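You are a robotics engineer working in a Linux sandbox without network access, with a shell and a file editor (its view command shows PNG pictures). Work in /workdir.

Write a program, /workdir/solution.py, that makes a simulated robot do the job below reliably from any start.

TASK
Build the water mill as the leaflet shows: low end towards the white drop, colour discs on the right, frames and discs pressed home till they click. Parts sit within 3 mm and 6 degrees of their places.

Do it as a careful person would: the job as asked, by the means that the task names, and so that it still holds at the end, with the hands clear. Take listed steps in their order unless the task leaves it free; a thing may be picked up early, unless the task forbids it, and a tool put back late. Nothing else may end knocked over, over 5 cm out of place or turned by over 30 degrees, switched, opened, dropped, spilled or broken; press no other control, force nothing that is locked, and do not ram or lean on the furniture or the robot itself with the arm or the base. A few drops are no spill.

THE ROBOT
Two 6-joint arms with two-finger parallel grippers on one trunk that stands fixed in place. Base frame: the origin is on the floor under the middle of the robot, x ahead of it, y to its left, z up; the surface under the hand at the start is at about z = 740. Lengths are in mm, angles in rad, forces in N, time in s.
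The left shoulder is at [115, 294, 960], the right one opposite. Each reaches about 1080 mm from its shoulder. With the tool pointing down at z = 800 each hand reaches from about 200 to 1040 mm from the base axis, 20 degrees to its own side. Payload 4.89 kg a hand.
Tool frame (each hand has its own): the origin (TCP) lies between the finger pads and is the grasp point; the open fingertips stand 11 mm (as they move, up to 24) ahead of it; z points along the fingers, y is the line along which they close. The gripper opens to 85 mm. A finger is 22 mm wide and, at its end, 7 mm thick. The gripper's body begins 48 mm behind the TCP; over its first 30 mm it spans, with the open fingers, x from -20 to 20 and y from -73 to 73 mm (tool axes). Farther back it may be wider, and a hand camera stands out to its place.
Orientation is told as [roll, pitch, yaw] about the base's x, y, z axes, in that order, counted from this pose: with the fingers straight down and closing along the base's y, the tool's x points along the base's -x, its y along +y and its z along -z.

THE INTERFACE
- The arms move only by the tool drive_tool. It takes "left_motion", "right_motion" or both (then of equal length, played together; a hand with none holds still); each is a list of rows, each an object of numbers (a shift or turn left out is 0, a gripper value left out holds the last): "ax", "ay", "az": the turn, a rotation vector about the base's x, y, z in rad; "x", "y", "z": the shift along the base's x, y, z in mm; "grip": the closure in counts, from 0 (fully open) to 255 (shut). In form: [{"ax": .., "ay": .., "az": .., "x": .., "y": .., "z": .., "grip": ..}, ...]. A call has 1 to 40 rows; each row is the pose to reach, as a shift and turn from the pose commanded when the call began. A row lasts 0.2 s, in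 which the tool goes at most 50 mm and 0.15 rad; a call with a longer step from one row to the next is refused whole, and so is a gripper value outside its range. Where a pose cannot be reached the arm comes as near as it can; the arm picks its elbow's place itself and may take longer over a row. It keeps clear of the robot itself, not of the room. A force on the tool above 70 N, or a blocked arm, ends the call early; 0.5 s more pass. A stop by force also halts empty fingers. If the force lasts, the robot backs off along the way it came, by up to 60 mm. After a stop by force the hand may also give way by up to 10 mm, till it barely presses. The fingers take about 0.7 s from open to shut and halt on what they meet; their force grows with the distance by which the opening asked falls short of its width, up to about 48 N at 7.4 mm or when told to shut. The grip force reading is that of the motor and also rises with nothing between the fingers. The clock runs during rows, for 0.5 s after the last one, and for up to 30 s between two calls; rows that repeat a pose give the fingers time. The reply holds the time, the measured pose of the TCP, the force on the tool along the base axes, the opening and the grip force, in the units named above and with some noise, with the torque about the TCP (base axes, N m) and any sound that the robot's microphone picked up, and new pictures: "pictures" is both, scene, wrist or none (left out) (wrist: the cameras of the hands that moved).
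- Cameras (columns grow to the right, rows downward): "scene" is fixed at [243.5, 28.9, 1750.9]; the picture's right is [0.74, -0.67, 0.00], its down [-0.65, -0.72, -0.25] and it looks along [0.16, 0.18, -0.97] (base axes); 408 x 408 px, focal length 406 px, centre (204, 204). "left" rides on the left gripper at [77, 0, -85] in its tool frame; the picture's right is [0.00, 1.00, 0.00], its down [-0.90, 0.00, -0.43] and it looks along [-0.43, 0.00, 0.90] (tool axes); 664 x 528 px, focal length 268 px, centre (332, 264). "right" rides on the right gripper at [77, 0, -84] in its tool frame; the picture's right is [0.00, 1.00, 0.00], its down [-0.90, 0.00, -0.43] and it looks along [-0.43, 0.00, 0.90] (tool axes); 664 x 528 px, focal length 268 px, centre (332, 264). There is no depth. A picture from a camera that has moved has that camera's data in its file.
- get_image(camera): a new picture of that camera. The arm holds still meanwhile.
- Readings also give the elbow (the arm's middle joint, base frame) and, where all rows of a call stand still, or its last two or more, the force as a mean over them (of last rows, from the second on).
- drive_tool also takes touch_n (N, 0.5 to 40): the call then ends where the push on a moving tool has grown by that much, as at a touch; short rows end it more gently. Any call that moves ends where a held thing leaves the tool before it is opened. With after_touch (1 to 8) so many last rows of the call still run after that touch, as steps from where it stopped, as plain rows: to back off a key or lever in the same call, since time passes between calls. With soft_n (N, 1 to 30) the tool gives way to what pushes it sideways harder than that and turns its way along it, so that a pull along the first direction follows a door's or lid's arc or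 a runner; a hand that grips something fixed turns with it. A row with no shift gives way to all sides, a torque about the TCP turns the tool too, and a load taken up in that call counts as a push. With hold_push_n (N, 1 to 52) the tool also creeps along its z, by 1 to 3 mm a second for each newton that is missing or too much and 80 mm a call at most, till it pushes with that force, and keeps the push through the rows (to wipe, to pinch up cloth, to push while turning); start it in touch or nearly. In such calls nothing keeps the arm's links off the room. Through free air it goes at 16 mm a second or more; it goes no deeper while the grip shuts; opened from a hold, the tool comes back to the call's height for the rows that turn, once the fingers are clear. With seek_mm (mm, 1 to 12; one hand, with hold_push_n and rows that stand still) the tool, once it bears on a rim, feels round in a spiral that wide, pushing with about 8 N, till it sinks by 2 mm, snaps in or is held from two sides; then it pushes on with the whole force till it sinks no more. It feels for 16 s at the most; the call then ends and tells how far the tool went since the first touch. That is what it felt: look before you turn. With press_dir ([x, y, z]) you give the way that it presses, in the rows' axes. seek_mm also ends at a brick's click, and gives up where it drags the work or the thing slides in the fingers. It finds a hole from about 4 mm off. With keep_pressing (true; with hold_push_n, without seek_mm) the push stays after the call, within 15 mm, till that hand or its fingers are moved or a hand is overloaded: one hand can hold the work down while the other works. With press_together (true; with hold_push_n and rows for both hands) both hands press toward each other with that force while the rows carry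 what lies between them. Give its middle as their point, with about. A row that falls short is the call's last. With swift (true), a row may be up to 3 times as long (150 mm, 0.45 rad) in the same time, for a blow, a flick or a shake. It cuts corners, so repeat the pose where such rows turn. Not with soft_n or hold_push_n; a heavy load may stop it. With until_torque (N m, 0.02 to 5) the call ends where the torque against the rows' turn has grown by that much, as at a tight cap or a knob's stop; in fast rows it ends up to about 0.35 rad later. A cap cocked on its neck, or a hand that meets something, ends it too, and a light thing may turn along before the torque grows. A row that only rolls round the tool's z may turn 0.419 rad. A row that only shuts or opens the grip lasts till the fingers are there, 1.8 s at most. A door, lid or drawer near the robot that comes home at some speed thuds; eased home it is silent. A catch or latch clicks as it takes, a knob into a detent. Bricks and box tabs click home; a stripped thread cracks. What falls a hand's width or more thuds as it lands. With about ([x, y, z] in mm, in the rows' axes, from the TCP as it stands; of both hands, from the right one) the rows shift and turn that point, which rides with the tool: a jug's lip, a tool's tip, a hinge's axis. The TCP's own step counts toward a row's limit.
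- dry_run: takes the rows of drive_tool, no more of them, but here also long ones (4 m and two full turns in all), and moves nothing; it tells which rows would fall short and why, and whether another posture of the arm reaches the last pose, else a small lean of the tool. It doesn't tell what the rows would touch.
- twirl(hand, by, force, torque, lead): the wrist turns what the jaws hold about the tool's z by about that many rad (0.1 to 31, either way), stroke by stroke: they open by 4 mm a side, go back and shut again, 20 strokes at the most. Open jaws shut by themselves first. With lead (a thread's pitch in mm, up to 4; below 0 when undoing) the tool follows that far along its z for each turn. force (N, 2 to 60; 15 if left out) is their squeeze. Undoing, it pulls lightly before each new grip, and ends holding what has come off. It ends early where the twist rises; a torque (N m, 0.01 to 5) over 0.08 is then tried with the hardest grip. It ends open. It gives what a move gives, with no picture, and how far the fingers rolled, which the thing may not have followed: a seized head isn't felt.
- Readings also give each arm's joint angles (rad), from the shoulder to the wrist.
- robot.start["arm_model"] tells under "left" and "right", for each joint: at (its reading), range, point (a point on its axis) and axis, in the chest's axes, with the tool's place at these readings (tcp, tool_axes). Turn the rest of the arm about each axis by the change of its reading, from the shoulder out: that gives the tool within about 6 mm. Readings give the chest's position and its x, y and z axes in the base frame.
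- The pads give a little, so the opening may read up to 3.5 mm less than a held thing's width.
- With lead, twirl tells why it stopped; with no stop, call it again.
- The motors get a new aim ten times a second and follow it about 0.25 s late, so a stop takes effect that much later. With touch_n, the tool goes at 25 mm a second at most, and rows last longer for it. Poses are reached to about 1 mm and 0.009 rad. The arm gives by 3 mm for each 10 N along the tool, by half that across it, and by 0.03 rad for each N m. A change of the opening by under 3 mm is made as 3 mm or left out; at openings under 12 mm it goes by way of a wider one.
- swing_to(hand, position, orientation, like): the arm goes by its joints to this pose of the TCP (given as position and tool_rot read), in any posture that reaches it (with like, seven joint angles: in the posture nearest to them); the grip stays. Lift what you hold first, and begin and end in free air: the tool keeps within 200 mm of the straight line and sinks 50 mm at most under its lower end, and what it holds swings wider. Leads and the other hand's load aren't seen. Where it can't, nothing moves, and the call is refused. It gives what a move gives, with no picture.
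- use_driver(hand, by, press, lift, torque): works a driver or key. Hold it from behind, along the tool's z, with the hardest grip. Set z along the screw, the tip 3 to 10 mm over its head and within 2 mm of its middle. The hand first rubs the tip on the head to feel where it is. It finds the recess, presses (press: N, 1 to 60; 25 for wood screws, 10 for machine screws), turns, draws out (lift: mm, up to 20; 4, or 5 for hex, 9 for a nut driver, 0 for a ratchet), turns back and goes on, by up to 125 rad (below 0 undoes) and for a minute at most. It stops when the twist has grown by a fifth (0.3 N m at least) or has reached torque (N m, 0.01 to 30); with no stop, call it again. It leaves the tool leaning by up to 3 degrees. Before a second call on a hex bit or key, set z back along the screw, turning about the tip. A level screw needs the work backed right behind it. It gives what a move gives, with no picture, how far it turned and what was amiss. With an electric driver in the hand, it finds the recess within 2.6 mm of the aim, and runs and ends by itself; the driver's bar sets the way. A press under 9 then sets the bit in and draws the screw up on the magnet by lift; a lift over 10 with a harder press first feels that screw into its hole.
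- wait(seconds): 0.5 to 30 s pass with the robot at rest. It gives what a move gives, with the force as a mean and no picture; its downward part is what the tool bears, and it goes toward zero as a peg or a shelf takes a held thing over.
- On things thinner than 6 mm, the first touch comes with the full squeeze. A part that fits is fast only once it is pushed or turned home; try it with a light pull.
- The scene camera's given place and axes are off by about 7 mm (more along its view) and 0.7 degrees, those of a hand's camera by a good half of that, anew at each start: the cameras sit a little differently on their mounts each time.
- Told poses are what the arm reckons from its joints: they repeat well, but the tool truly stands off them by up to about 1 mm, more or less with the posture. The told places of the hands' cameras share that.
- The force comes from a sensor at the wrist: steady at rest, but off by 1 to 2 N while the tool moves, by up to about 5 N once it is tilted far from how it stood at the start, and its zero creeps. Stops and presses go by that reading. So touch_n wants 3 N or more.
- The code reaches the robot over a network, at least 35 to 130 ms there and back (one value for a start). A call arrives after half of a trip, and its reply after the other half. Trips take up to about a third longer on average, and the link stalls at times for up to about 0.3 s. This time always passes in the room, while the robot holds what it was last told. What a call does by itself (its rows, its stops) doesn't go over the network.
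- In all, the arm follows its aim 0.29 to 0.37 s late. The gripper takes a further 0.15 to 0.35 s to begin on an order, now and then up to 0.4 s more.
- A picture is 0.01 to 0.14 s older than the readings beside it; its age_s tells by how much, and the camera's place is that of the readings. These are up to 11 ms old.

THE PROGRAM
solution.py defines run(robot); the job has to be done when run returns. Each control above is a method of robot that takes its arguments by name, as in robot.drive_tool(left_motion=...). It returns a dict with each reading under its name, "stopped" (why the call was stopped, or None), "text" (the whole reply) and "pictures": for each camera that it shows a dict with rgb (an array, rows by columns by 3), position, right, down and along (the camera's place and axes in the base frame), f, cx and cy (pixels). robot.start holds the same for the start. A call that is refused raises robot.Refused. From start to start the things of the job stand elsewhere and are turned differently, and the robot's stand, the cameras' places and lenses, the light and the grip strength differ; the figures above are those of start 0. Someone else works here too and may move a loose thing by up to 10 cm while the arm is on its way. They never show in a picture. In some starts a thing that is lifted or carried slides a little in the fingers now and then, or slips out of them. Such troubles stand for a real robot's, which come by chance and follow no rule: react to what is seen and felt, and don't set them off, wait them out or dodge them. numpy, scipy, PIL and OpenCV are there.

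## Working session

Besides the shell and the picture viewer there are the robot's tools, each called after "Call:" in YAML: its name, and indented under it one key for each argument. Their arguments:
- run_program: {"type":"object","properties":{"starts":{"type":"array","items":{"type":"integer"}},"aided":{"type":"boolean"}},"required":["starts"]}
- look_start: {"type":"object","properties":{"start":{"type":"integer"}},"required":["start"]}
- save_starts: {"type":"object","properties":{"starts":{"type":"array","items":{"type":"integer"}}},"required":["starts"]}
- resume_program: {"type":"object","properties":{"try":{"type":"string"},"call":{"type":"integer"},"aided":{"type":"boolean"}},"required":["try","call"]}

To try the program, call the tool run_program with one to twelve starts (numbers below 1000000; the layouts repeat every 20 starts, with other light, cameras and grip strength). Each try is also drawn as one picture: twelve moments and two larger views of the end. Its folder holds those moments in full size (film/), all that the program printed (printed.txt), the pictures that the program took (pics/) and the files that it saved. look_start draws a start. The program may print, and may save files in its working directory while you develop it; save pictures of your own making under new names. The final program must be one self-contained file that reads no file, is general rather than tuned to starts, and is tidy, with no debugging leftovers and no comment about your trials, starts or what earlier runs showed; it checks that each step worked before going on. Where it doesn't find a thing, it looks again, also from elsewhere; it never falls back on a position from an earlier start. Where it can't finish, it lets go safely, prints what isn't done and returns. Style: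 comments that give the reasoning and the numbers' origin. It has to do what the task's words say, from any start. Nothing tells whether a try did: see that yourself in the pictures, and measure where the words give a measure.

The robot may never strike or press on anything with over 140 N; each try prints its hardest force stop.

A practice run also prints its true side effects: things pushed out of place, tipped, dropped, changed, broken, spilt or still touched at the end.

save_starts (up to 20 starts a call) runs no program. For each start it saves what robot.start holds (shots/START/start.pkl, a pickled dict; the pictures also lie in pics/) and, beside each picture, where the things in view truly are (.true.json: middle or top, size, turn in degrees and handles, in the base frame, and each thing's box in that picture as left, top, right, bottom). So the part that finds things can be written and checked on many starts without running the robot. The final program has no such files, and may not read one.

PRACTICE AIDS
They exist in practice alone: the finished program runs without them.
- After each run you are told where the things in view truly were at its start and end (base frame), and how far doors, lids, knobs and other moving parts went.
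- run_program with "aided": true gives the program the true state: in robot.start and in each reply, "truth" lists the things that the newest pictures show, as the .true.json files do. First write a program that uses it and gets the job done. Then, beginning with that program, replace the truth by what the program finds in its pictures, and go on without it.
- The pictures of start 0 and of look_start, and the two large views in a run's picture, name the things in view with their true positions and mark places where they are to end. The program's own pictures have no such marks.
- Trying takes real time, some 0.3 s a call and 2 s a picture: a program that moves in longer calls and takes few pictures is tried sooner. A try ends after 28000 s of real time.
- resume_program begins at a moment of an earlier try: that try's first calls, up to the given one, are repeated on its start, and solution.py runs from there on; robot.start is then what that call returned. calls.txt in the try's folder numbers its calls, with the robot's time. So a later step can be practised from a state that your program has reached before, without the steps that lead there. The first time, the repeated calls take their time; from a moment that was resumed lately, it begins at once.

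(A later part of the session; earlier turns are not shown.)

```bash
cd /workdir && cat src/30_vision.py
```

```text
# -------------------------------------------------------------------- vision

def colour_cast(pictures):
    """A camera's cast, from the near-grey pixels (walls and table, a warm grey)."""
    pixels = np.vstack([p["rgb"].reshape(-1, 3) for p in pictures]).astype(np.float32)
    high, low = pixels.max(1), pixels.min(1)
    grey = pixels[(high > 70) & (high < 245) & (low > 0.68 * high)]
    if len(grey) < 500:
        return np.ones(3)
    return np.median(grey / grey.mean(1, keepdims=True), axis=0) / [1.07, 1.01, 0.92]


def grown(mask, pixels):
    size = 2 * int(pixels) + 1
    return cv2.dilate(mask, cv2.getStructuringElement(cv2.MORPH_ELLIPSE, (size, size)))


def closed(mask, pixels):
    return -grown(-grown(mask, pixels), pixels)


class View:
    """A picture, the pose T of its camera and a mask for each colour."""

    def __init__(self, picture, cast, mount=np.eye(4)):
        axes = np.array([picture["right"], picture["down"], picture["along"]]).T
        self.told = pose(picture["position"], Rotation.from_matrix(axes).as_matrix())
        self.mount, self.T = mount, self.told @ mount
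        self.focal = picture["f"]
        self.centre = np.array([picture["cx"], picture["cy"]]) - 0.5
        self.image = picture["rgb"].astype(np.float32)
        self.size = np.array(self.image.shape[1::-1])
        self.hiders, self.pads = [], None
        smooth = (cv2.GaussianBlur(self.image, (0, 0), 0.6) / cast).astype(np.float32)
        hue, sat, val = cv2.split(cv2.cvtColor(smooth, cv2.COLOR_RGB2HSV))
        hue, light = (hue + 30) % 360 - 30, np.percentile(val, 75)
        # The limits lie in the gaps between the parts' hues and saturations.
        masks = {"red": (hue < 13) & (sat > 0.42),
                 "orange": (hue > 9) & (hue < 29) & (sat > 0.5 + 0.03 * np.maximum(hue - 22, 0)),
                 "yellow": (hue > 37) & (hue < 62) & (sat > 0.42),
                 "green": (hue > 68) & (hue < 170) & (sat > 0.25),
                 "blue": (hue > 205) & (hue < 255) & (sat > 0.22),
                 "dark": (val < 0.48 * light) & (sat < 0.33),
                 "white": (val > 0.42 * light) & (sat < 0.29),     # also in shade; so is the table
                 "bright": (val > 0.8 * light) & (sat < 0.145)}    # white that faces up; the table is not
        masks["wood"] = (hue > 21) & (hue <= 37) & (sat > 0.31) & (val > 50) & ~masks["orange"]
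        masks["pie"] = masks["blue"] | masks["yellow"]
        masks["hiding"] = np.any([masks[c] for c in ("dark", "red", "orange", "yellow", "green")], axis=0)
        masks["hole"] = val < 0.7 * cv2.morphologyEx(val, cv2.MORPH_CLOSE, np.ones((15, 15), np.uint8))
        self.masks = {name: mask.astype(np.float32) for name, mask in masks.items()}

    def project(self, points):
        seen = apply(inv(self.T), points)
        return self.centre + self.focal * seen[..., :2] / np.maximum(seen[..., 2:], 1e-3)

    def rays(self, pixels):
        flat = (pixels - self.centre) / self.focal
        return np.insert(flat, 2, 1.0, axis=-1) @ self.T[:3, :3].T

    def shows(self, pixels, margin=0):
        return ((pixels > margin) & (pixels < self.size - 1 - margin)).all(-1)

    def read(self, image, points, beyond):
        """An image's values at some points; `beyond` for those out of view."""
        pixels = self.project(points)
        index = np.clip(pixels + 0.5, 0, self.size - 1).astype(int)
        return np.where(self.shows(pixels), image[index[..., 1], index[..., 0]], beyond)

    def share(self, colour, points):
        return self.read(self.masks[colour], points, 0.0).mean()

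    def scale_at(self, point):
        """Pixels for each mm at a point."""
        return self.focal / max(apply(inv(self.T), point)[2], 50.0)

    def evidence(self, shape, point, slack=0.0):
        """An image that is 1 within `slack` mm of where a shape near the point may show, else -1.

        The grippers and the other parts may hide it, so they count for little.
        """
        masks, scale = self.masks, self.scale_at(point)
        own = masks[shape.colour]
        if shape is DISC:
            # Only the discs have blue and yellow side by side.
            own = grown(own, 2 * scale + 1) * grown(masks["blue"], 22 * scale) * grown(masks["yellow"], 22 * scale)
        elif shape is STRAINER:
            # The strainer is nearly as pale as the table, but has small dark holes.
            grey = self.image.mean(2)
            filled = closed(grey, 5 * scale)
            spots = ((grey < 0.8 * filled) & (filled > 70)).astype(np.uint8)
            _, labels, stats, _ = cv2.connectedComponentsWithStats(spots)
            small = (stats[:, 2:4].max(1) < 9 * scale + 2) & (stats[:, 4] > 3 * scale ** 2)
            holes = small[labels].astype(np.float32)
            own = np.maximum(own, grown(holes, 1.5 * scale)) * grown(holes, 16 * scale)
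        return np.where(grown(own, slack * scale) > 0, 1.0, masks["hiding"] * 0.8 - 1).astype(np.float32)

    def outline(self, things, tints):
        """A mask of where the pieces of some colours of some things are in the picture."""
        mask = np.zeros(self.image.shape[:2], np.float32)
        for thing in things:
            for corners, tint in zip(thing.shape.pieces, thing.shape.tints):
                if tint in tints and apply(inv(self.T) @ thing.T, corners)[:, 2].min() > 20:
                    pixels = self.project(apply(thing.T, corners)).round().astype(np.int32)
                    cv2.fillConvexPoly(mask, cv2.convexHull(pixels), 1)
        return mask

    def stray(self, shape, known, point):
        """A mask of a shape's colour where none of the known things accounts for it."""
        scale, mask = self.scale_at(point), np.zeros(self.image.shape[:2], np.float32)
        for tint in shape.patch_tints:
            colour = {"white": "bright", "pie": "yellow"}.get(tint, tint)
            alike = ("yellow", "pie") if colour == "yellow" else (tint, "pie") if tint == "white" else (tint,)
            mask = np.maximum(mask, self.masks[colour] - grown(self.outline(known, alike), 3 * scale + 1))
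        mask = grown(-grown(-mask, 1), 1)
        # A disc's blue sectors and a strainer's holes are filled in.
        return closed(mask, 8 * scale) if "white" in shape.patch_tints else mask


def visible_edges(view, thing, others):
    """The edge points of a thing that a view shows.

    Returns the points (in the thing's axes), their outward normals in the
    picture, their colours, which of them are silhouettes, and which of those
    stand against another colour.
    """
    shape, T = thing.shape, thing.T
    eye = apply(inv(T), view.T[:3, 3])
    sight = unit(eye - shape.points)
    a, b = (shape.n1 * sight).sum(1), (shape.n2 * sight).sum(1)
    silhouette = a * b < 0
    crease = (a > 0.12) & (b > 0.12) & ((shape.n1 * shape.n2).sum(1) < 0.82)
    i = np.flatnonzero((silhouette | crease) & (np.abs((shape.tangents * sight).sum(1)) < 0.97))
    outward, bisector = unit(np.cross(shape.tangents[i], sight[i])), unit(shape.n1[i] + shape.n2[i])
    outward *= np.sign((outward * bisector).sum(1, keepdims=True))
    points = shape.points[i] + shape.rounding[i] * np.where(silhouette[i, None], outward, bisector)
    pixels = view.project(apply(T, points))
    along = unit(view.project(apply(T, points + 0.1 * shape.tangents[i])) - pixels)
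    normals = np.c_[-along[:, 1], along[:, 0]]
    normals *= np.sign((normals * (view.project(apply(T, points + 0.1 * outward)) - pixels)).sum(1, keepdims=True))
    depth = apply(inv(view.T) @ T, points)[:, 2]
    seen = view.shows(pixels, 4) & (depth > 20)
    seen &= (shape.colours[i] != "hole") | (depth < view.focal)     # further off they blur
    seen &= shape.depth(eye, points - eye, 0.08)[0] > 1 - 1 / norm(points - eye, axis=1)
    points, pixels, normals, depth = points[seen], pixels[seen], normals[seen], depth[seen]
    colours, silhouette = shape.colours[i][seen], silhouette[i][seen]
    seen, border = np.ones(len(points), bool), silhouette.copy()
    for other, side in itertools.product([thing, *others], (-2.5, 2.5)):
        rays = view.rays(pixels + side * normals) @ other.T[:3, :3]
        behind, tint = other.shape.depth(apply(inv(other.T), view.T[:3, 3]), rays)
        if other is not thing:
            seen &= behind > depth - 1
        if side > 0:
            border &= tint != colours
    return points[seen], normals[seen], colours[seen], silhouette[seen], border[seen]


def find_edges(view, pixels, normals, colours, border, reach):
    """How far along each normal the picture has its edge, and how surely (0 to 1).

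    An edge counts only with the thing's colour on its inner side, and one to
    another colour counts more than one of mere shading.
    """
    offsets = np.arange(-reach - 3, reach + 3.1, 0.5)
    line = pixels[:, None] + offsets[None, :, None] * normals[:, None]

    def sample(image, where, how=cv2.INTER_LINEAR):
        return cv2.remap(image, where.astype(np.float32), None, how, borderMode=cv2.BORDER_REPLICATE)

    sideways = np.c_[-normals[:, 1], normals[:, 0]][:, None]
    profile = sum(sample(view.image, line + k * sideways, cv2.INTER_CUBIC) for k in (-1, 0, 1)) / 3
    own = np.zeros(line.shape[:2])
    for colour in set(colours):
        own[colours == colour] = sample(view.masks[colour], line[colours == colour])
    dark = sample(view.masks["dark"], line) * ~np.isin(colours, ("dark", "hole"))[:, None]
    # Each step is taken over 1.5 px, its two sides are read 2.25 px from its middle.
    steps = norm(profile[:, 6:-3] - profile[:, 3:-6], axis=2) / (profile.mean((1, 2))[:, None] + 25)
    where = offsets[:-9] + 2.25
    inner, outer = np.maximum(own[:, :-9], own[:, 2:-7]), own[:, 9:]
    trust = inner * (1 - np.maximum(dark[:, :-9], dark[:, 9:]))
    merit = np.minimum(steps, 0.5 + 0.2 * steps) * trust * np.exp(-(where / reach) ** 2)
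    merit *= 1 + np.where(border[:, None], 1 - outer, 0.5 * (outer - 1))
    rows, last = np.arange(len(pixels)), len(where) - 2
    k = np.clip(merit.argmax(1), 1, last)
    for _ in range(3):
        k = np.clip(k + (steps[rows, k + 1] > steps[rows, k]) - 1 * (steps[rows, k - 1] > steps[rows, k]), 1, last)
    before, peak, after = (steps[rows, k + d] for d in (-1, 0, 1))
    between = np.clip(0.5 * (before - after) / np.minimum(before - 2 * peak + after, -1e-6), -1, 1)
    sure = np.clip((peak - 0.07) / 0.25, 0, 1) * trust[rows, k] * (peak >= np.maximum(before, after))
    if reach > 4:   # far off, only a change of colour can be told from its neighbours
        sure *= border * (1 - outer[rows, k])
    return where[k] + 0.5 * between, sure


class Body:
    """Things that move as one, by how much they may (sigma, in the anchor's axes).

    After a fit, `count` is the number of their silhouette's points in view, and
    `support` the share of these that the pictures bear out.
    """

    def __init__(self, things, anchor, sigma):
        self.things, self.anchor, self.sigma = things, anchor.copy(), np.array(sigma, float)
        self.held_at = [inv(anchor) @ thing.T for thing in things]
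        self.x, self.support, self.count = np.zeros(6), 0.0, 0

    def move(self, x):
        self.x = x
        for thing, T in zip(self.things, self.held_at):
            thing.T = self.anchor @ step(x) @ T


RESTING = (15, 15, 0.5, 0.003, 0.003, 0.2)   # free to slide on what it stands on
IN_HAND = (6, 1, 6, 0.02, 0.15, 0.02)        # free to slide and turn between the pads
LYING = (8, 8, 8, 0.15, 0.15, 0.15)          # anyhow
VIEW_SLACK = np.array([0.4, 0.4, 0.4, 0.001, 0.001, 0.001])     # the arm's error, pose to pose
MOUNT_SLACK = np.array([5, 5, 5, 0.008, 0.008, 0.008])          # the camera on its mount


def resting(things, height):
    """Things that stand level, the first at a known height, and may have slid."""
    level = levelled(things[0].T)
    level[2, 3] = height
    change = level @ inv(things[0].T)
    for thing in things:
        thing.T = change @ thing.T
    return Body(things, level, RESTING)


def floating(thing, sigma):
    """A thing that may be off in any way about its middle, but for turns that do not show."""
    sigma = np.array(sigma, float)
    if thing.shape.axis is not None:
        sigma[3 + thing.shape.axis] = 1e-4
    return Body([thing], pose(thing.middle, thing.T[:3, :3]), sigma)


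def fit(views, bodies, others=(), reaches=(6, 4, 3, 2, 2), calibrate=False):
    """Moves the bodies until their edges lie on those of the pictures.

    Gauss-Newton, with the search for edges narrowing to the given reaches in
    pixels. With `calibrate` the camera's mount is fitted too, and returned.
    """
    things = [thing for body in bodies for thing in body.things]
    scene = things + [other for other in others if other not in things]
    slack = [body.sigma for body in bodies] + [VIEW_SLACK] * len(views)
    sigma = np.concatenate(slack + [MOUNT_SLACK if calibrate else np.full(6, 1e-6)])
    x = np.concatenate([body.x for body in bodies] + [np.zeros(6 * len(views) + 6)])
    sightings = [(v, b, thing) for v in range(len(views)) for b, body in enumerate(bodies) for thing in body.things]
    if calibrate:   # the hand's own pads stand at a known place, close to the camera
        sightings += [(v, None, view.pads) for v, view in enumerate(views)]
    edges = {}
    for round_, reach in enumerate(reaches):
        normal, gradient = np.diag(sigma ** -2.0), -x / sigma ** 2
        tally = np.zeros((len(bodies), 2))
        for v, b, thing in sightings:
            view = views[v]
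            if round_ % 2 == 0:
                hiders = [] if b is None else [t for t in scene if t is not thing] + view.hiders
                edges[v, thing] = visible_edges(view, thing, hiders)
            points, normals, colours, silhouette, border = edges[v, thing]
            if len(points) < 5:
                continue
            world = apply(thing.T, points)
            seen = apply(inv(view.T), world)
            wide = reach * (2 if b is None and reach > 4 else 1)
            miss, sure = find_edges(view, view.project(world), normals, colours, border, wide)
            slope = view.focal / seen[:, 2:] * np.c_[normals, -(normals * seen[:, :2]).sum(1) / seen[:, 2]]
            jacobian = np.zeros((len(points), len(x)))
            jacobian[:, 6 * (len(bodies) + v):][:, :6] = jacobian[:, -6:] = -np.c_[slope, np.cross(seen, slope)]
            if b is not None:
                body = bodies[b]
                slope = slope @ view.T[:3, :3].T @ body.anchor[:3, :3]
                lever = apply(inv(body.anchor), world) - body.x[:3]
                jacobian[:, 6 * b:6 * b + 6] = np.c_[slope, np.cross(lever, slope)]
                tally[b] += ((sure > 0.2) & (np.abs(miss) < 1.2))[silhouette].sum(), silhouette.sum()
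            weight = sure / (1 + (miss / (0.3 * wide)) ** 2)
            normal += jacobian.T @ (jacobian * weight[:, None])
            gradient += jacobian.T @ (weight * miss)
        x = x + np.linalg.solve(normal, gradient)
        parts = x.reshape(-1, 6)
        for body, part, (good, total) in zip(bodies, parts, tally):
            body.move(part)
            body.support, body.count = good / max(total, 1), int(total)
        for view, part in zip(views, parts[len(bodies):]):
            view.T = view.told @ view.mount @ step(parts[-1]) @ step(part)
    return views[0].mount @ step(parts[-1])


def best_poses(view, shape, poses, count, apart, least=0.0):
    """Those of many poses in which most of the shape falls on its colour."""
    middle = poses[:, :3, 3].mean(0)
    blur = max(0.1 * apart * view.scale_at(middle), 0.7)
    image = cv2.GaussianBlur(view.evidence(shape, middle, 0.2 * apart), (0, 0), blur)

    def placed(points):
        return points @ poses[:, :3, :3].transpose(0, 2, 1) + poses[:, None, :3, 3]

    def rate(points):
        # Among poses that lie within the colour, the one that fills most of it wins.
        pixels = view.project(points)
        u, v = (pixels - pixels.mean(1, keepdims=True)).transpose(2, 0, 1)
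        area = np.sqrt(np.abs((u * u).mean(1) * (v * v).mean(1) - (u * v).mean(1) ** 2))
        within = view.read(image, points, -0.2).mean(1)
        return np.where(within > least, within * np.sqrt(area), -1)

    # Every fifth point is enough to sort out the hopeless poses, which are nearly all.
    poses = poses[np.argsort(-rate(placed(shape.inside[::5])))[:3000]]
    points = placed(shape.inside)
    scores = rate(points)
    chosen = []
    while len(chosen) < count and scores.max() > 0:
        k = scores.argmax()
        chosen.append(poses[k])
        scores[norm(points - points[k], axis=2).mean(1) < apart] = -1
    return chosen


def poses_around(T, radius, headings, spacing):
    """A grid of poses, shifted along the table and turned about the vertical."""
    line = np.arange(-int(radius / spacing), radius / spacing + 0.01) * spacing
    offsets = np.array([(x, y, 0) for x in line for y in line if np.hypot(x, y) <= radius + 0.1])
    poses = np.repeat([pose(T[:3, 3], spun("z", h)[:3, :3] @ T[:3, :3]) for h in headings], len(offsets), axis=0)
    poses[:, :3, 3] += np.tile(offsets, (len(headings), 1))
    return poses


def search(view, shape, poses, others=(), count=4, apart=14.0, sigma=RESTING, anchor=None):
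    """The things of a shape that a view shows at or near some poses, with their support, best first."""
    found = []
    for T in best_poses(view, shape, poses, count, apart):
        thing = Thing(shape, T)
        body = Body([thing], levelled(T) if anchor is None else anchor, sigma)
        fit([view], [body], others, (10, 8, 6, 4, 3, 2))
        view.T = view.told @ view.mount
        if body.count * body.support >= 15:
            found.append((body.support, thing))
    return sorted(found, key=lambda pair: -pair[0])


def blobs(mask):
    """The connected patches of a mask as (area, middle, mask), the largest first."""
    _, labels, stats, middles = cv2.connectedComponentsWithStats(mask.astype(np.uint8))
    for k in 1 + np.argsort(-stats[1:, 4]):
        yield stats[k, 4], middles[k], labels == k


class Patch:
    """What a view shows of a part that lies anyhow near a point."""

    def __init__(self, view, shape, known, near):
        self.view, scale = view, view.scale_at(near)
        stray = view.stray(shape, known, near)
        self.own = np.zeros_like(stray)
        for area, middle, mask in itertools.islice(blobs(stray), 12):
            if norm(middle - view.project(near)) < (shape.radius + 30) * scale and \
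                    40 < area / scale ** 2 < 6 * shape.radius ** 2:
                self.own[mask] = 1
        # The part may also be behind other things, and its white sides show no better than the table.
        hidden = np.maximum(view.masks["hiding"], view.outline(known, ("white", "pie")))
        if "white" in shape.patch_tints:
            hidden = np.maximum(hidden, grown(self.own, 14 * scale) * (1 - view.masks["blue"]))
        self.allowed = np.maximum(self.own, closed(np.maximum(self.own, hidden), 2))
        outside = cv2.distanceTransform((self.allowed == 0).astype(np.uint8), cv2.DIST_L2, 5)
        off = cv2.distanceTransform((self.own == 0).astype(np.uint8), cv2.DIST_L2, 5)
        self.distance = cv2.GaussianBlur(0.85 * outside + 0.15 * np.minimum(off, 500), (0, 0), 1)

    def likeness(self, thing):
        """The overlap of the patch and a thing's outline, as a share of both together."""
        outline = self.view.outline([thing], thing.shape.patch_tints)
        excess = (outline * (1 - 0.8 * self.allowed - 0.2 * self.own)).sum()
        return (outline * self.own).sum() / (self.own.sum() + excess + 1)


def crossing(patches, near):
    """The point where the lines of sight through the middles of some patches meet."""
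    normal, target = 1e-3 * np.eye(3), 1e-3 * near
    for patch in patches:
        ray = unit(patch.view.rays(np.argwhere(patch.own).mean(0)[::-1]))
        across = np.eye(3) - np.outer(ray, ray)
        normal, target = normal + across, target + across @ patch.view.T[:3, 3]
    return np.linalg.solve(normal, target)


def tumble(patches, shape, near, starts=300):
    """Poses in which a shape matches its patches, the best first.

    The shape starts turned in many ways, and each time those of its points that
    stick out of a patch pull it in (Gauss-Newton on the distance from the patch).
    """
    axes = Rotation.random(starts, random_state=0).as_matrix()
    middles = np.tile(crossing(patches, near), (starts, 1))
    slopes = [np.gradient(patch.distance)[::-1] for patch in patches]
    for _ in range(18):
        levers = (shape.patch_points - shape.middle) @ axes.transpose(0, 2, 1)
        points = levers + middles[:, None]
        normal, gradient, cost = 0.5 * np.diag([1, 1, 1] + [shape.radius ** 2 / 4] * 3), 0, 0
        for patch, (right, down) in zip(patches, slopes):
            view = patch.view
            miss, right, down = (view.read(image, points, 0.0) for image in (patch.distance, right, down))
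            slope = view.scale_at(near) * (right[..., None] * view.T[:3, 0] + down[..., None] * view.T[:3, 1])
            jacobian = np.concatenate([slope, np.cross(levers, slope)], axis=2)
            normal = normal + jacobian.transpose(0, 2, 1) @ jacobian
            gradient = gradient + jacobian.transpose(0, 2, 1) @ miss[..., None]
            cost = cost + miss.mean(1)
        change = -np.linalg.solve(normal, gradient)[..., 0]
        middles, axes = middles + change[:, :3], turn(change[:, 3:]) @ axes
    distinct, outlines = [], []
    for k in np.argsort(cost)[:starts // 2]:
        T = pose(middles[k] - axes[k] @ shape.middle, axes[k])
        points = apply(T, shape.skin)
        if all(cKDTree(points).query(other)[0].max() > 0.25 * shape.radius for other in outlines):
            distinct.append(Thing(shape, T, level=False))
            outlines.append(points)
    return sorted(distinct[:40], key=lambda thing: -sum(patch.likeness(thing) for patch in patches))
```

```bash
cd /workdir && cat src/40_arms.py
```

```text
# ---------------------------------------------------------------------- arms

DOWN = pose(axes=np.diag([-1.0, 1.0, -1.0]))    # the tool at roll = pitch = yaw = 0
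# The hand camera in the tool's axes, from the robot's description.
CAMERA = pose((77, 0, -85), np.array([[0, 1, 0], [-0.9018, 0, -0.4321], [-0.4321, 0, 0.9018]]).T)
FULL_OPENING = 85.0
ROLL_RANGE = 2.98       # of the last joint, which stops at 3.05


def tip_ahead(opening):
    """How far the fingertips stand ahead of the TCP: they swing on 55.5 mm links."""
    return -31 + np.sqrt(55.5 ** 2 - (opening / 2 - 6.5) ** 2)


def give(T, force):
    """How far beyond what it rests on the tool has to aim, to press with a force.

    The arm gives more along the tool than across it; the mm for each newton are
    measured ones, with the pads and the wrist's turn.
    """
    return 0.26 * force + 0.2 * (force @ T[:3, 2]) * T[:3, 2]


def leaning(lean, towards, spin=0.0):
    """A tool that points down, leaning by some degrees towards a heading.

    With no spin its camera is on the lower side and it closes level.
    """
    return spun("z", towards) @ spun("y", -lean) @ spun("z", spin) @ DOWN


def posture(side, T):
    """Joint angles and balls (x, y, z, radius) of an arm for a tool pose, or None.

    The link lengths are those of robot.start["arm_model"]; the elbow is up.
    `side` is -1 for the left arm and 1 for the right.
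    """
    base, z = np.array([60, -420 * side, 960.0]), T[:3, 2]
    wrist = T[:3, 3] - 241.8 * z
    x, y = (wrist - base)[:2]
    if np.hypot(x, y) < 200:
        return None
    yaw = np.arctan2(y, x) - side * np.arcsin(134 / np.hypot(x, y))
    ahead = np.array([np.cos(yaw), np.sin(yaw), 0])
    left = np.array([-ahead[1], ahead[0], 0])
    inward, link = side * left, unit(np.cross(z, left))
    bend = wrist - 100 * link
    forearm_end = bend - 127 * inward
    x, y = (forearm_end - base) @ ahead, forearm_end[2] - base[2]
    cosine = (x * x + y * y - 425 ** 2 - 392 ** 2) / (2 * 425 * 392)
    # Stay off the stretched and the folded elbow, and off the straight wrist.
    if not -0.86 < cosine < 0.93 or abs(z @ left) > 0.93:
        return None
    q3 = np.arccos(cosine)
    q2 = np.arctan2(x, y) - np.arctan2(392 * np.sin(q3), 425 + 392 * cosine)
    q4 = np.pi / 2 + q2 + q3 - np.arctan2(link @ ahead, link[2])
    angles = np.array([side * yaw, q2, q3, (q4 + 1.3) % (2 * np.pi) - 1.3, np.arccos(z @ inward),
                       side * np.arctan2(link @ T[:3, 1], -link @ T[:3, 0])])
    elbow = base + 425 * (np.sin(q2) * ahead + np.cos(q2) * UP)
    links = [(base + 138 * inward, elbow + 138 * inward, 57, 7),
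             (elbow + 27 * inward, elbow + 147 * inward, 60, 3),
             (elbow + 7 * inward, forearm_end, 43, 9),
             (forearm_end - 20 * inward, bend, 44, 4),
             (bend, wrist + 10 * link, 44, 3),
             (wrist - 20 * z, wrist + 150 * z, 42, 5)]
    balls = [np.insert(np.linspace(a, b, count), 3, radius, axis=1) for a, b, radius, count in links]
    return angles, np.vstack(balls)


def gripper_balls(T, opening):
    """Balls that cover the gripper and its camera."""
    half, tip = opening / 2, tip_ahead(opening)
    balls = [(0, 0, -70, 30), (77, 0, -85, 20), (50, 0, -100, 18)]
    for s in (-1, 1):
        balls += [(x, s * (half + 3.5), tip - back, 4) for x in (-7.5, 7.5) for back in (4, 14)]
        balls += [(x, s * (half + 7), tip - 27, 8) for x in (-5, 5)]
        balls += [(0, s * (half + 13), tip - 43, 15), (0, s * (half / 2 + 33), -42, 17),
                  (0, s * (half / 6 + 47), -62, 20)]
    balls = np.array(balls)
    return np.c_[apply(T, balls[:, :3]), balls[:, 3]]


def skin_balls(shape, T):
    return np.insert(apply(T, shape.skin), 3, 1, axis=1)


class Hand:
    """What is known of one hand: measured pose T, commanded pose `aim`, its load."""

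    def __init__(self, name, reply):
        self.name, self.side = name, -1 if name == "left" else 1
        self.cast, self.mount = colour_cast([reply["pictures"][name]]), np.eye(4)
        self.load, self.hold, self.width = None, None, None
        self.read(reply)
        self.aim, self.samples = self.T, 1

    def read(self, reply):
        axes = Rotation.from_euler("xyz", reply[self.name + "_tool_rot"]).as_matrix()
        self.T = pose(reply[self.name + "_position"], axes) @ DOWN
        self.force = np.array(reply[self.name + "_ft_force"])
        self.opening = reply[self.name + "_opening"]
        if self.load:
            self.load.T = self.T @ self.hold

    def track(self, sent):
        """Keeps `aim` up to date; `sent` is None if the robot changed it by itself.

        Rows count from the commanded pose, which is not told. The measured pose
        scatters round it by up to 1 mm, so free readings are averaged in.
        """
        if sent is None:
            self.aim, self.samples = self.T, 1
            return
        self.aim = sent
        distance, angle = gap(self.T, sent)
        if distance < 2 and angle < 0.015 and norm(self.force) < 6:
            self.samples = min(self.samples + 1, 8)
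            self.aim = blend(sent, self.T, 1 / self.samples)

    def carry(self, thing):
        """Notes how a thing sits in the fingers; None when it has been let go."""
        self.load, self.hold = thing, thing and inv(self.T) @ thing.T

    def fingers(self):
        tip, half = tip_ahead(self.opening), self.opening / 2
        pads = [(box(-12, 12, s * (half - 1), s * (half + 12), tip - 60, tip + 1), "dark", None) for s in (-1, 1)]
        return Thing(Shape("fingers", pads), self.T)

    def pads(self):
        """The dark inner faces of the fingers; only their far and end edges show sharply."""
        tip, pieces = tip_ahead(self.opening), []
        outline = [(-11, tip - 32), (-11, tip - 2.5), (-8.5, tip), (8, tip), (8, tip - 32)]
        for side in (-1, 1):
            y = side * self.opening / 2
            pieces += [(prism(outline, 1, y, y + 0.1 * side), "dark", 0),
                       (box(7, 9, y - 0.5, y + 0.5, tip - 33, tip + 1), "dark", None),
                       (box(-12, 9, y - 0.5, y + 0.5, tip - 33, tip - 31), "dark", None)]
        return Thing(Shape("pads", pieces, "dark", spacing=1.0), self.T)

    def can_follow(self, poses):
        """Whether no joint jumps along a path, as it would past the end of its range."""
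        arms = [posture(self.side, T) for T in poses]
        return None not in arms and np.abs(np.diff([angles for angles, _ in arms], axis=0)).max() < 0.7

    def balls(self, T, opening=None, laden=True):
        """The balls of arm, gripper and load at a pose; None if it is out of reach."""
        arm = posture(self.side, T)
        if arm is None or abs(arm[0][5]) > ROLL_RANGE:
            return None
        balls = [arm[1], gripper_balls(T, self.opening if opening is None else opening)]
        if laden and self.load:
            balls.append(skin_balls(self.load.shape, T @ self.hold))
        return np.vstack(balls)


def blend(A, B, share):
    """The pose a share of the way from A to B."""
    axes = turn(share * turn_of(B[:3, :3] @ A[:3, :3].T)) @ A[:3, :3]
    return pose(A[:3, 3] + share * (B[:3, 3] - A[:3, 3]), axes)


def line(A, B, pace=40.0, swing=0.13):
    """Rows straight from A to B, of at most `pace` mm and `swing` rad each."""
    distance, angle = gap(A, B)
    count = max(1, int(np.ceil(max(distance / pace, angle / swing))))
    return [blend(A, B, (k + 1) / count) for k in range(count)]


def sweep(A, B, extra_turns, pace):
    """Rows from A to B that tip the tool's z the short way and roll it either way."""
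    across = np.cross(A[:3, 2], B[:3, 2])
    tilt = unit(across) * np.arctan2(norm(across), A[:3, 2] @ B[:3, 2])
    roll = turn_of((turn(tilt) @ A[:3, :3]).T @ B[:3, :3])[2]
    roll -= extra_turns * 2 * np.pi * np.sign(roll)
    count = max(1, int(np.ceil(max(gap(A, B)[0] / pace, np.hypot(norm(tilt), roll) / 0.14))))
    return [pose(A[:3, 3] + t * (B[:3, 3] - A[:3, 3]), turn(t * tilt) @ A[:3, :3] @ turn([0, 0, t * roll]))
            for t in np.arange(1, count + 1) / count]


class Obstacles:
    """Convex blocks and balls, to measure an arm's distance from."""

    def __init__(self, blocks, balls=None):
        self.planes, self.balls = np.vstack(blocks), balls
        self.starts = np.cumsum([0] + [len(block) for block in blocks[:-1]])

    def distance(self, balls):
        """The least distance of some balls; -inf for None, a pose out of reach."""
        if balls is None:
            return -np.inf
        heights = balls[:, :3] @ self.planes[:, :3].T + self.planes[:, 3]
        least = (np.maximum.reduceat(heights, self.starts, axis=1) - balls[:, 3:]).min()
        if self.balls is None:
            return least
        between = norm(balls[:, None, :3] - self.balls[:, :3], axis=2) - balls[:, 3:] - self.balls[:, 3]
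        return min(least, between.min())

    def let_pass(self, stations, margin, ends=(np.inf, np.inf)):
        """Whether balls that move through some stations keep a margin all the way.

        At the two ends they need only keep `ends`, and a quarter more for each mm
        further on. No step is so long that they could jump a thin wall.
        """
        if any(balls is None for balls in stations):
            return False
        lengths = [norm(b - a, axis=1).max() + 1e-3 for a, b in zip(stations, stations[1:])]
        marks, gone = np.r_[0, np.cumsum(lengths)], 0.0
        while gone < marks[-1]:
            k = np.searchsorted(marks, gone, side="right") - 1
            balls = stations[k] + (gone - marks[k]) / lengths[k] * (stations[k + 1] - stations[k])
            needed = min(margin, ends[0] + gone / 4, ends[1] + (marks[-1] - gone) / 4)
            spare = self.distance(balls) - needed
            if spare < -1:
                return False
            gone += max(spare, 4.0)
        return True


class Rig:
    """Moves the hands, keeping them clear of the room, the things and each other."""

    MARGIN = 12.0   # kept free on the way; the arms cut corners by a few mm

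    def __init__(self, robot):
        self.robot = robot
        self.left, self.right = Hand("left", robot.start), Hand("right", robot.start)
        self.things, self.room, self.clicks = [], [], 0

    def other(self, hand):
        return self.right if hand is self.left else self.left

    def obstacles(self, hand, ignore=()):
        blocks = list(self.room)
        for thing in self.things:
            if thing is not hand.load and thing not in ignore:
                blocks += thing.blocks()
        other = self.other(hand)
        balls = other.balls(other.T)
        return Obstacles(blocks, np.array([[*other.T[:3, 3], 250.0]]) if balls is None else balls)

    def rows(self, hand, poses, grip=None):
        rows, turned = [], np.zeros(3)
        for T in poses:
            # Past half a turn, the rotation vector has to go on growing rather than flip.
            short = turn_of(T[:3, :3] @ hand.aim[:3, :3].T)
            turned = min(short, short - 2 * np.pi * unit(short), key=lambda v: norm(v - turned))
            values = np.r_[T[:3, 3] - hand.aim[:3, 3], turned]
            rows.append(dict(zip(("x", "y", "z", "ax", "ay", "az"), map(float, values))))
            if grip is not None:
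                rows[-1]["grip"] = int(round(255 * (1 - np.clip(grip / FULL_OPENING, 0, 1))))
        return rows

    def drive(self, paths, grip=None, **options):
        """Plays poses for one or both hands ({hand: poses}); `grip` is an opening."""
        motions = {hand.name + "_motion": self.rows(hand, poses, grip) for hand, poses in paths.items()}
        try:
            reply = self.robot.drive_tool(**motions, **options)
        except self.robot.Refused as refusal:
            raise Trouble(f"a move was refused: {refusal}")
        for hand in (self.left, self.right):
            hand.read(reply)
        self.clicks += any(sound in str(reply.get("heard")) for sound in ("snap", "click"))
        for hand, poses in paths.items():
            own = reply["stopped"] or gap(hand.T, poses[-1])[0] > 20
            hand.track(None if own else poses[-1])
        for hand in paths:
            if hand.load and ("left the tool" in str(reply["stopped"]) or hand.opening < hand.width - 5):
                lost = hand.load
                self.things.remove(lost)
                hand.carry(None)
                raise Trouble(f"the {lost.shape.name} has left the fingers")
        return reply

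    def follow(self, hand, poses, grip=None):
        """Plays a path through free air, and makes sure that the hand arrived."""
        for first in range(0, len(poses), 20):
            part = poses[first:first + 20]
            reply = self.drive({hand: part}, grip)
            if reply["stopped"] or gap(hand.T, part[-1])[0] > 6:
                hand.track(None)
                raise Trouble(f"the {hand.name} hand fell short: {reply['stopped'] or 'out of reach'}")

    def slide(self, hand, goal, pace=20.0):
        """Goes straight to a pose close by, on a way that the caller knows to be free."""
        self.follow(hand, line(hand.aim, goal, pace) + [goal])

    def feel(self, hand, goal, force, pace=5.0):
        """Goes straight towards a pose until it touches with a force; tells if it did."""
        poses = line(hand.aim, goal, max(pace, gap(hand.aim, goal)[0] / 38))
        return bool(self.drive({hand: poses}, touch_n=force)["stopped"])

    def grip(self, hand, opening):
        self.drive({hand: [hand.aim] * 2}, opening)

    def reachable(self, hand, poses):
        """Asks the robot, which also knows where it would meet itself."""
        some = poses[::-1][::len(poses) // 30 + 1][::-1]
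        try:
            text = self.robot.dry_run(**{hand.name + "_motion": self.rows(hand, some)})["text"]
        except self.robot.Refused:
            return False
        return "short" not in text

    def routes(self, hand, goal, opening=None):
        """Clear paths to a pose that go up, across and down; the lower and straighter ones first."""
        start, obstacles = hand.aim, self.obstacles(hand)
        opening, pace = max(hand.opening, opening or 0), 35.0 if hand.load else 48.0

        def room(T):
            return obstacles.distance(hand.balls(T, opening))

        def passes(poses, *limits):
            return obstacles.let_pass([hand.balls(T, opening) for T in poses], *limits)

        if room(goal) < 0:
            return
        # Straight up and down, the hand may stay as close to things as it is at the ends.
        close = min(room(start), 3), min(room(goal), 3)
        levels = [(start, goal)]
        for rise in (0, 15, 30, 45, 60, 80, 100, 125, 150, 180, 230):
            top = max(start[2, 3], goal[2, 3]) + rise
            A, B = (shift(z=top - T[2, 3]) @ T for T in (start, goal))
            if passes([start] + line(start, A), close[0]) and passes([B] + line(B, goal), close[1]):
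                levels.append((A, B))
        # Without a straight way, go by a place nearer to the robot.
        middle = (start[:2, 3] + goal[:2, 3]) / 2
        for via, (A, B), extra_turns in itertools.product(
                (None, middle - [90, 0], (480, -120 * hand.side), (380, -250 * hand.side)), levels, (0, 1)):
            across = sweep(A, B, extra_turns, pace)
            if via is not None:
                across = detour(A, across, np.r_[via, max(A[2, 3], B[2, 3])], pace)
            # The arm lags by a row or two, so it waits at the corners.
            up = line(start, A, pace) + [A, A] if A[2, 3] > start[2, 3] + 1 else []
            down = [B, B] + line(B, goal, pace) if B[2, 3] > goal[2, 3] + 1 else []
            path = up + across + down + [goal]
            if passes([A] + across, self.MARGIN, (room(A), room(B))) and hand.can_follow([start] + path):
                yield path

    def travel(self, hand, goal, opening=None):
        """Goes to a pose by a clear path; tells whether there was one."""
        for path in itertools.islice(self.routes(hand, goal, opening), 4):
            if self.reachable(hand, path):
                self.follow(hand, path, opening)
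                return True
        return False

    def look(self, hand):
        picture = self.robot.get_image(camera=hand.name)["pictures"][hand.name]
        view = View(picture, hand.cast, hand.mount)
        view.hiders, view.pads = [self.left.fingers(), self.right.fingers()], hand.pads()
        return view

    def look_at(self, hand, point, sights):
        """A view of a point from the first sight (heading, elevation, distance) in reach."""
        obstacles = self.obstacles(hand)
        for (towards, elevation, distance), roll in itertools.product(sights, (0, 35, -35)):
            # The point goes 12 degrees off the picture's middle, away from the fingers.
            sight = spun("z", towards) @ spun("y", 90 + elevation) @ spun("z", roll + 90)
            camera = shift(*point) @ sight @ shift(z=-distance) @ spun("x", -12)
            T = camera @ inv(CAMERA)
            if obstacles.distance(hand.balls(T)) > self.MARGIN and self.travel(hand, T):
                return self.look(hand)
        return None


def detour(start, poses, via, pace):
    """The turns of a path, played along two straight legs through a place."""
    corners = np.array([start[:3, 3], via, poses[-1][:3, 3]])
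    lengths = np.r_[0, np.cumsum(norm(np.diff(corners, axis=0), axis=1))]
    poses, count = [start] + poses, max(len(poses), int(np.ceil(lengths[-1] / pace)))
    path = []
    for t in np.arange(1, count + 1) / count:
        k = min(int(t * (len(poses) - 1)), len(poses) - 2)
        axes = blend(poses[k], poses[k + 1], t * (len(poses) - 1) - k)[:3, :3]
        path.append(pose([np.interp(t * lengths[-1], lengths, c) for c in corners.T], axes))
    return path
```

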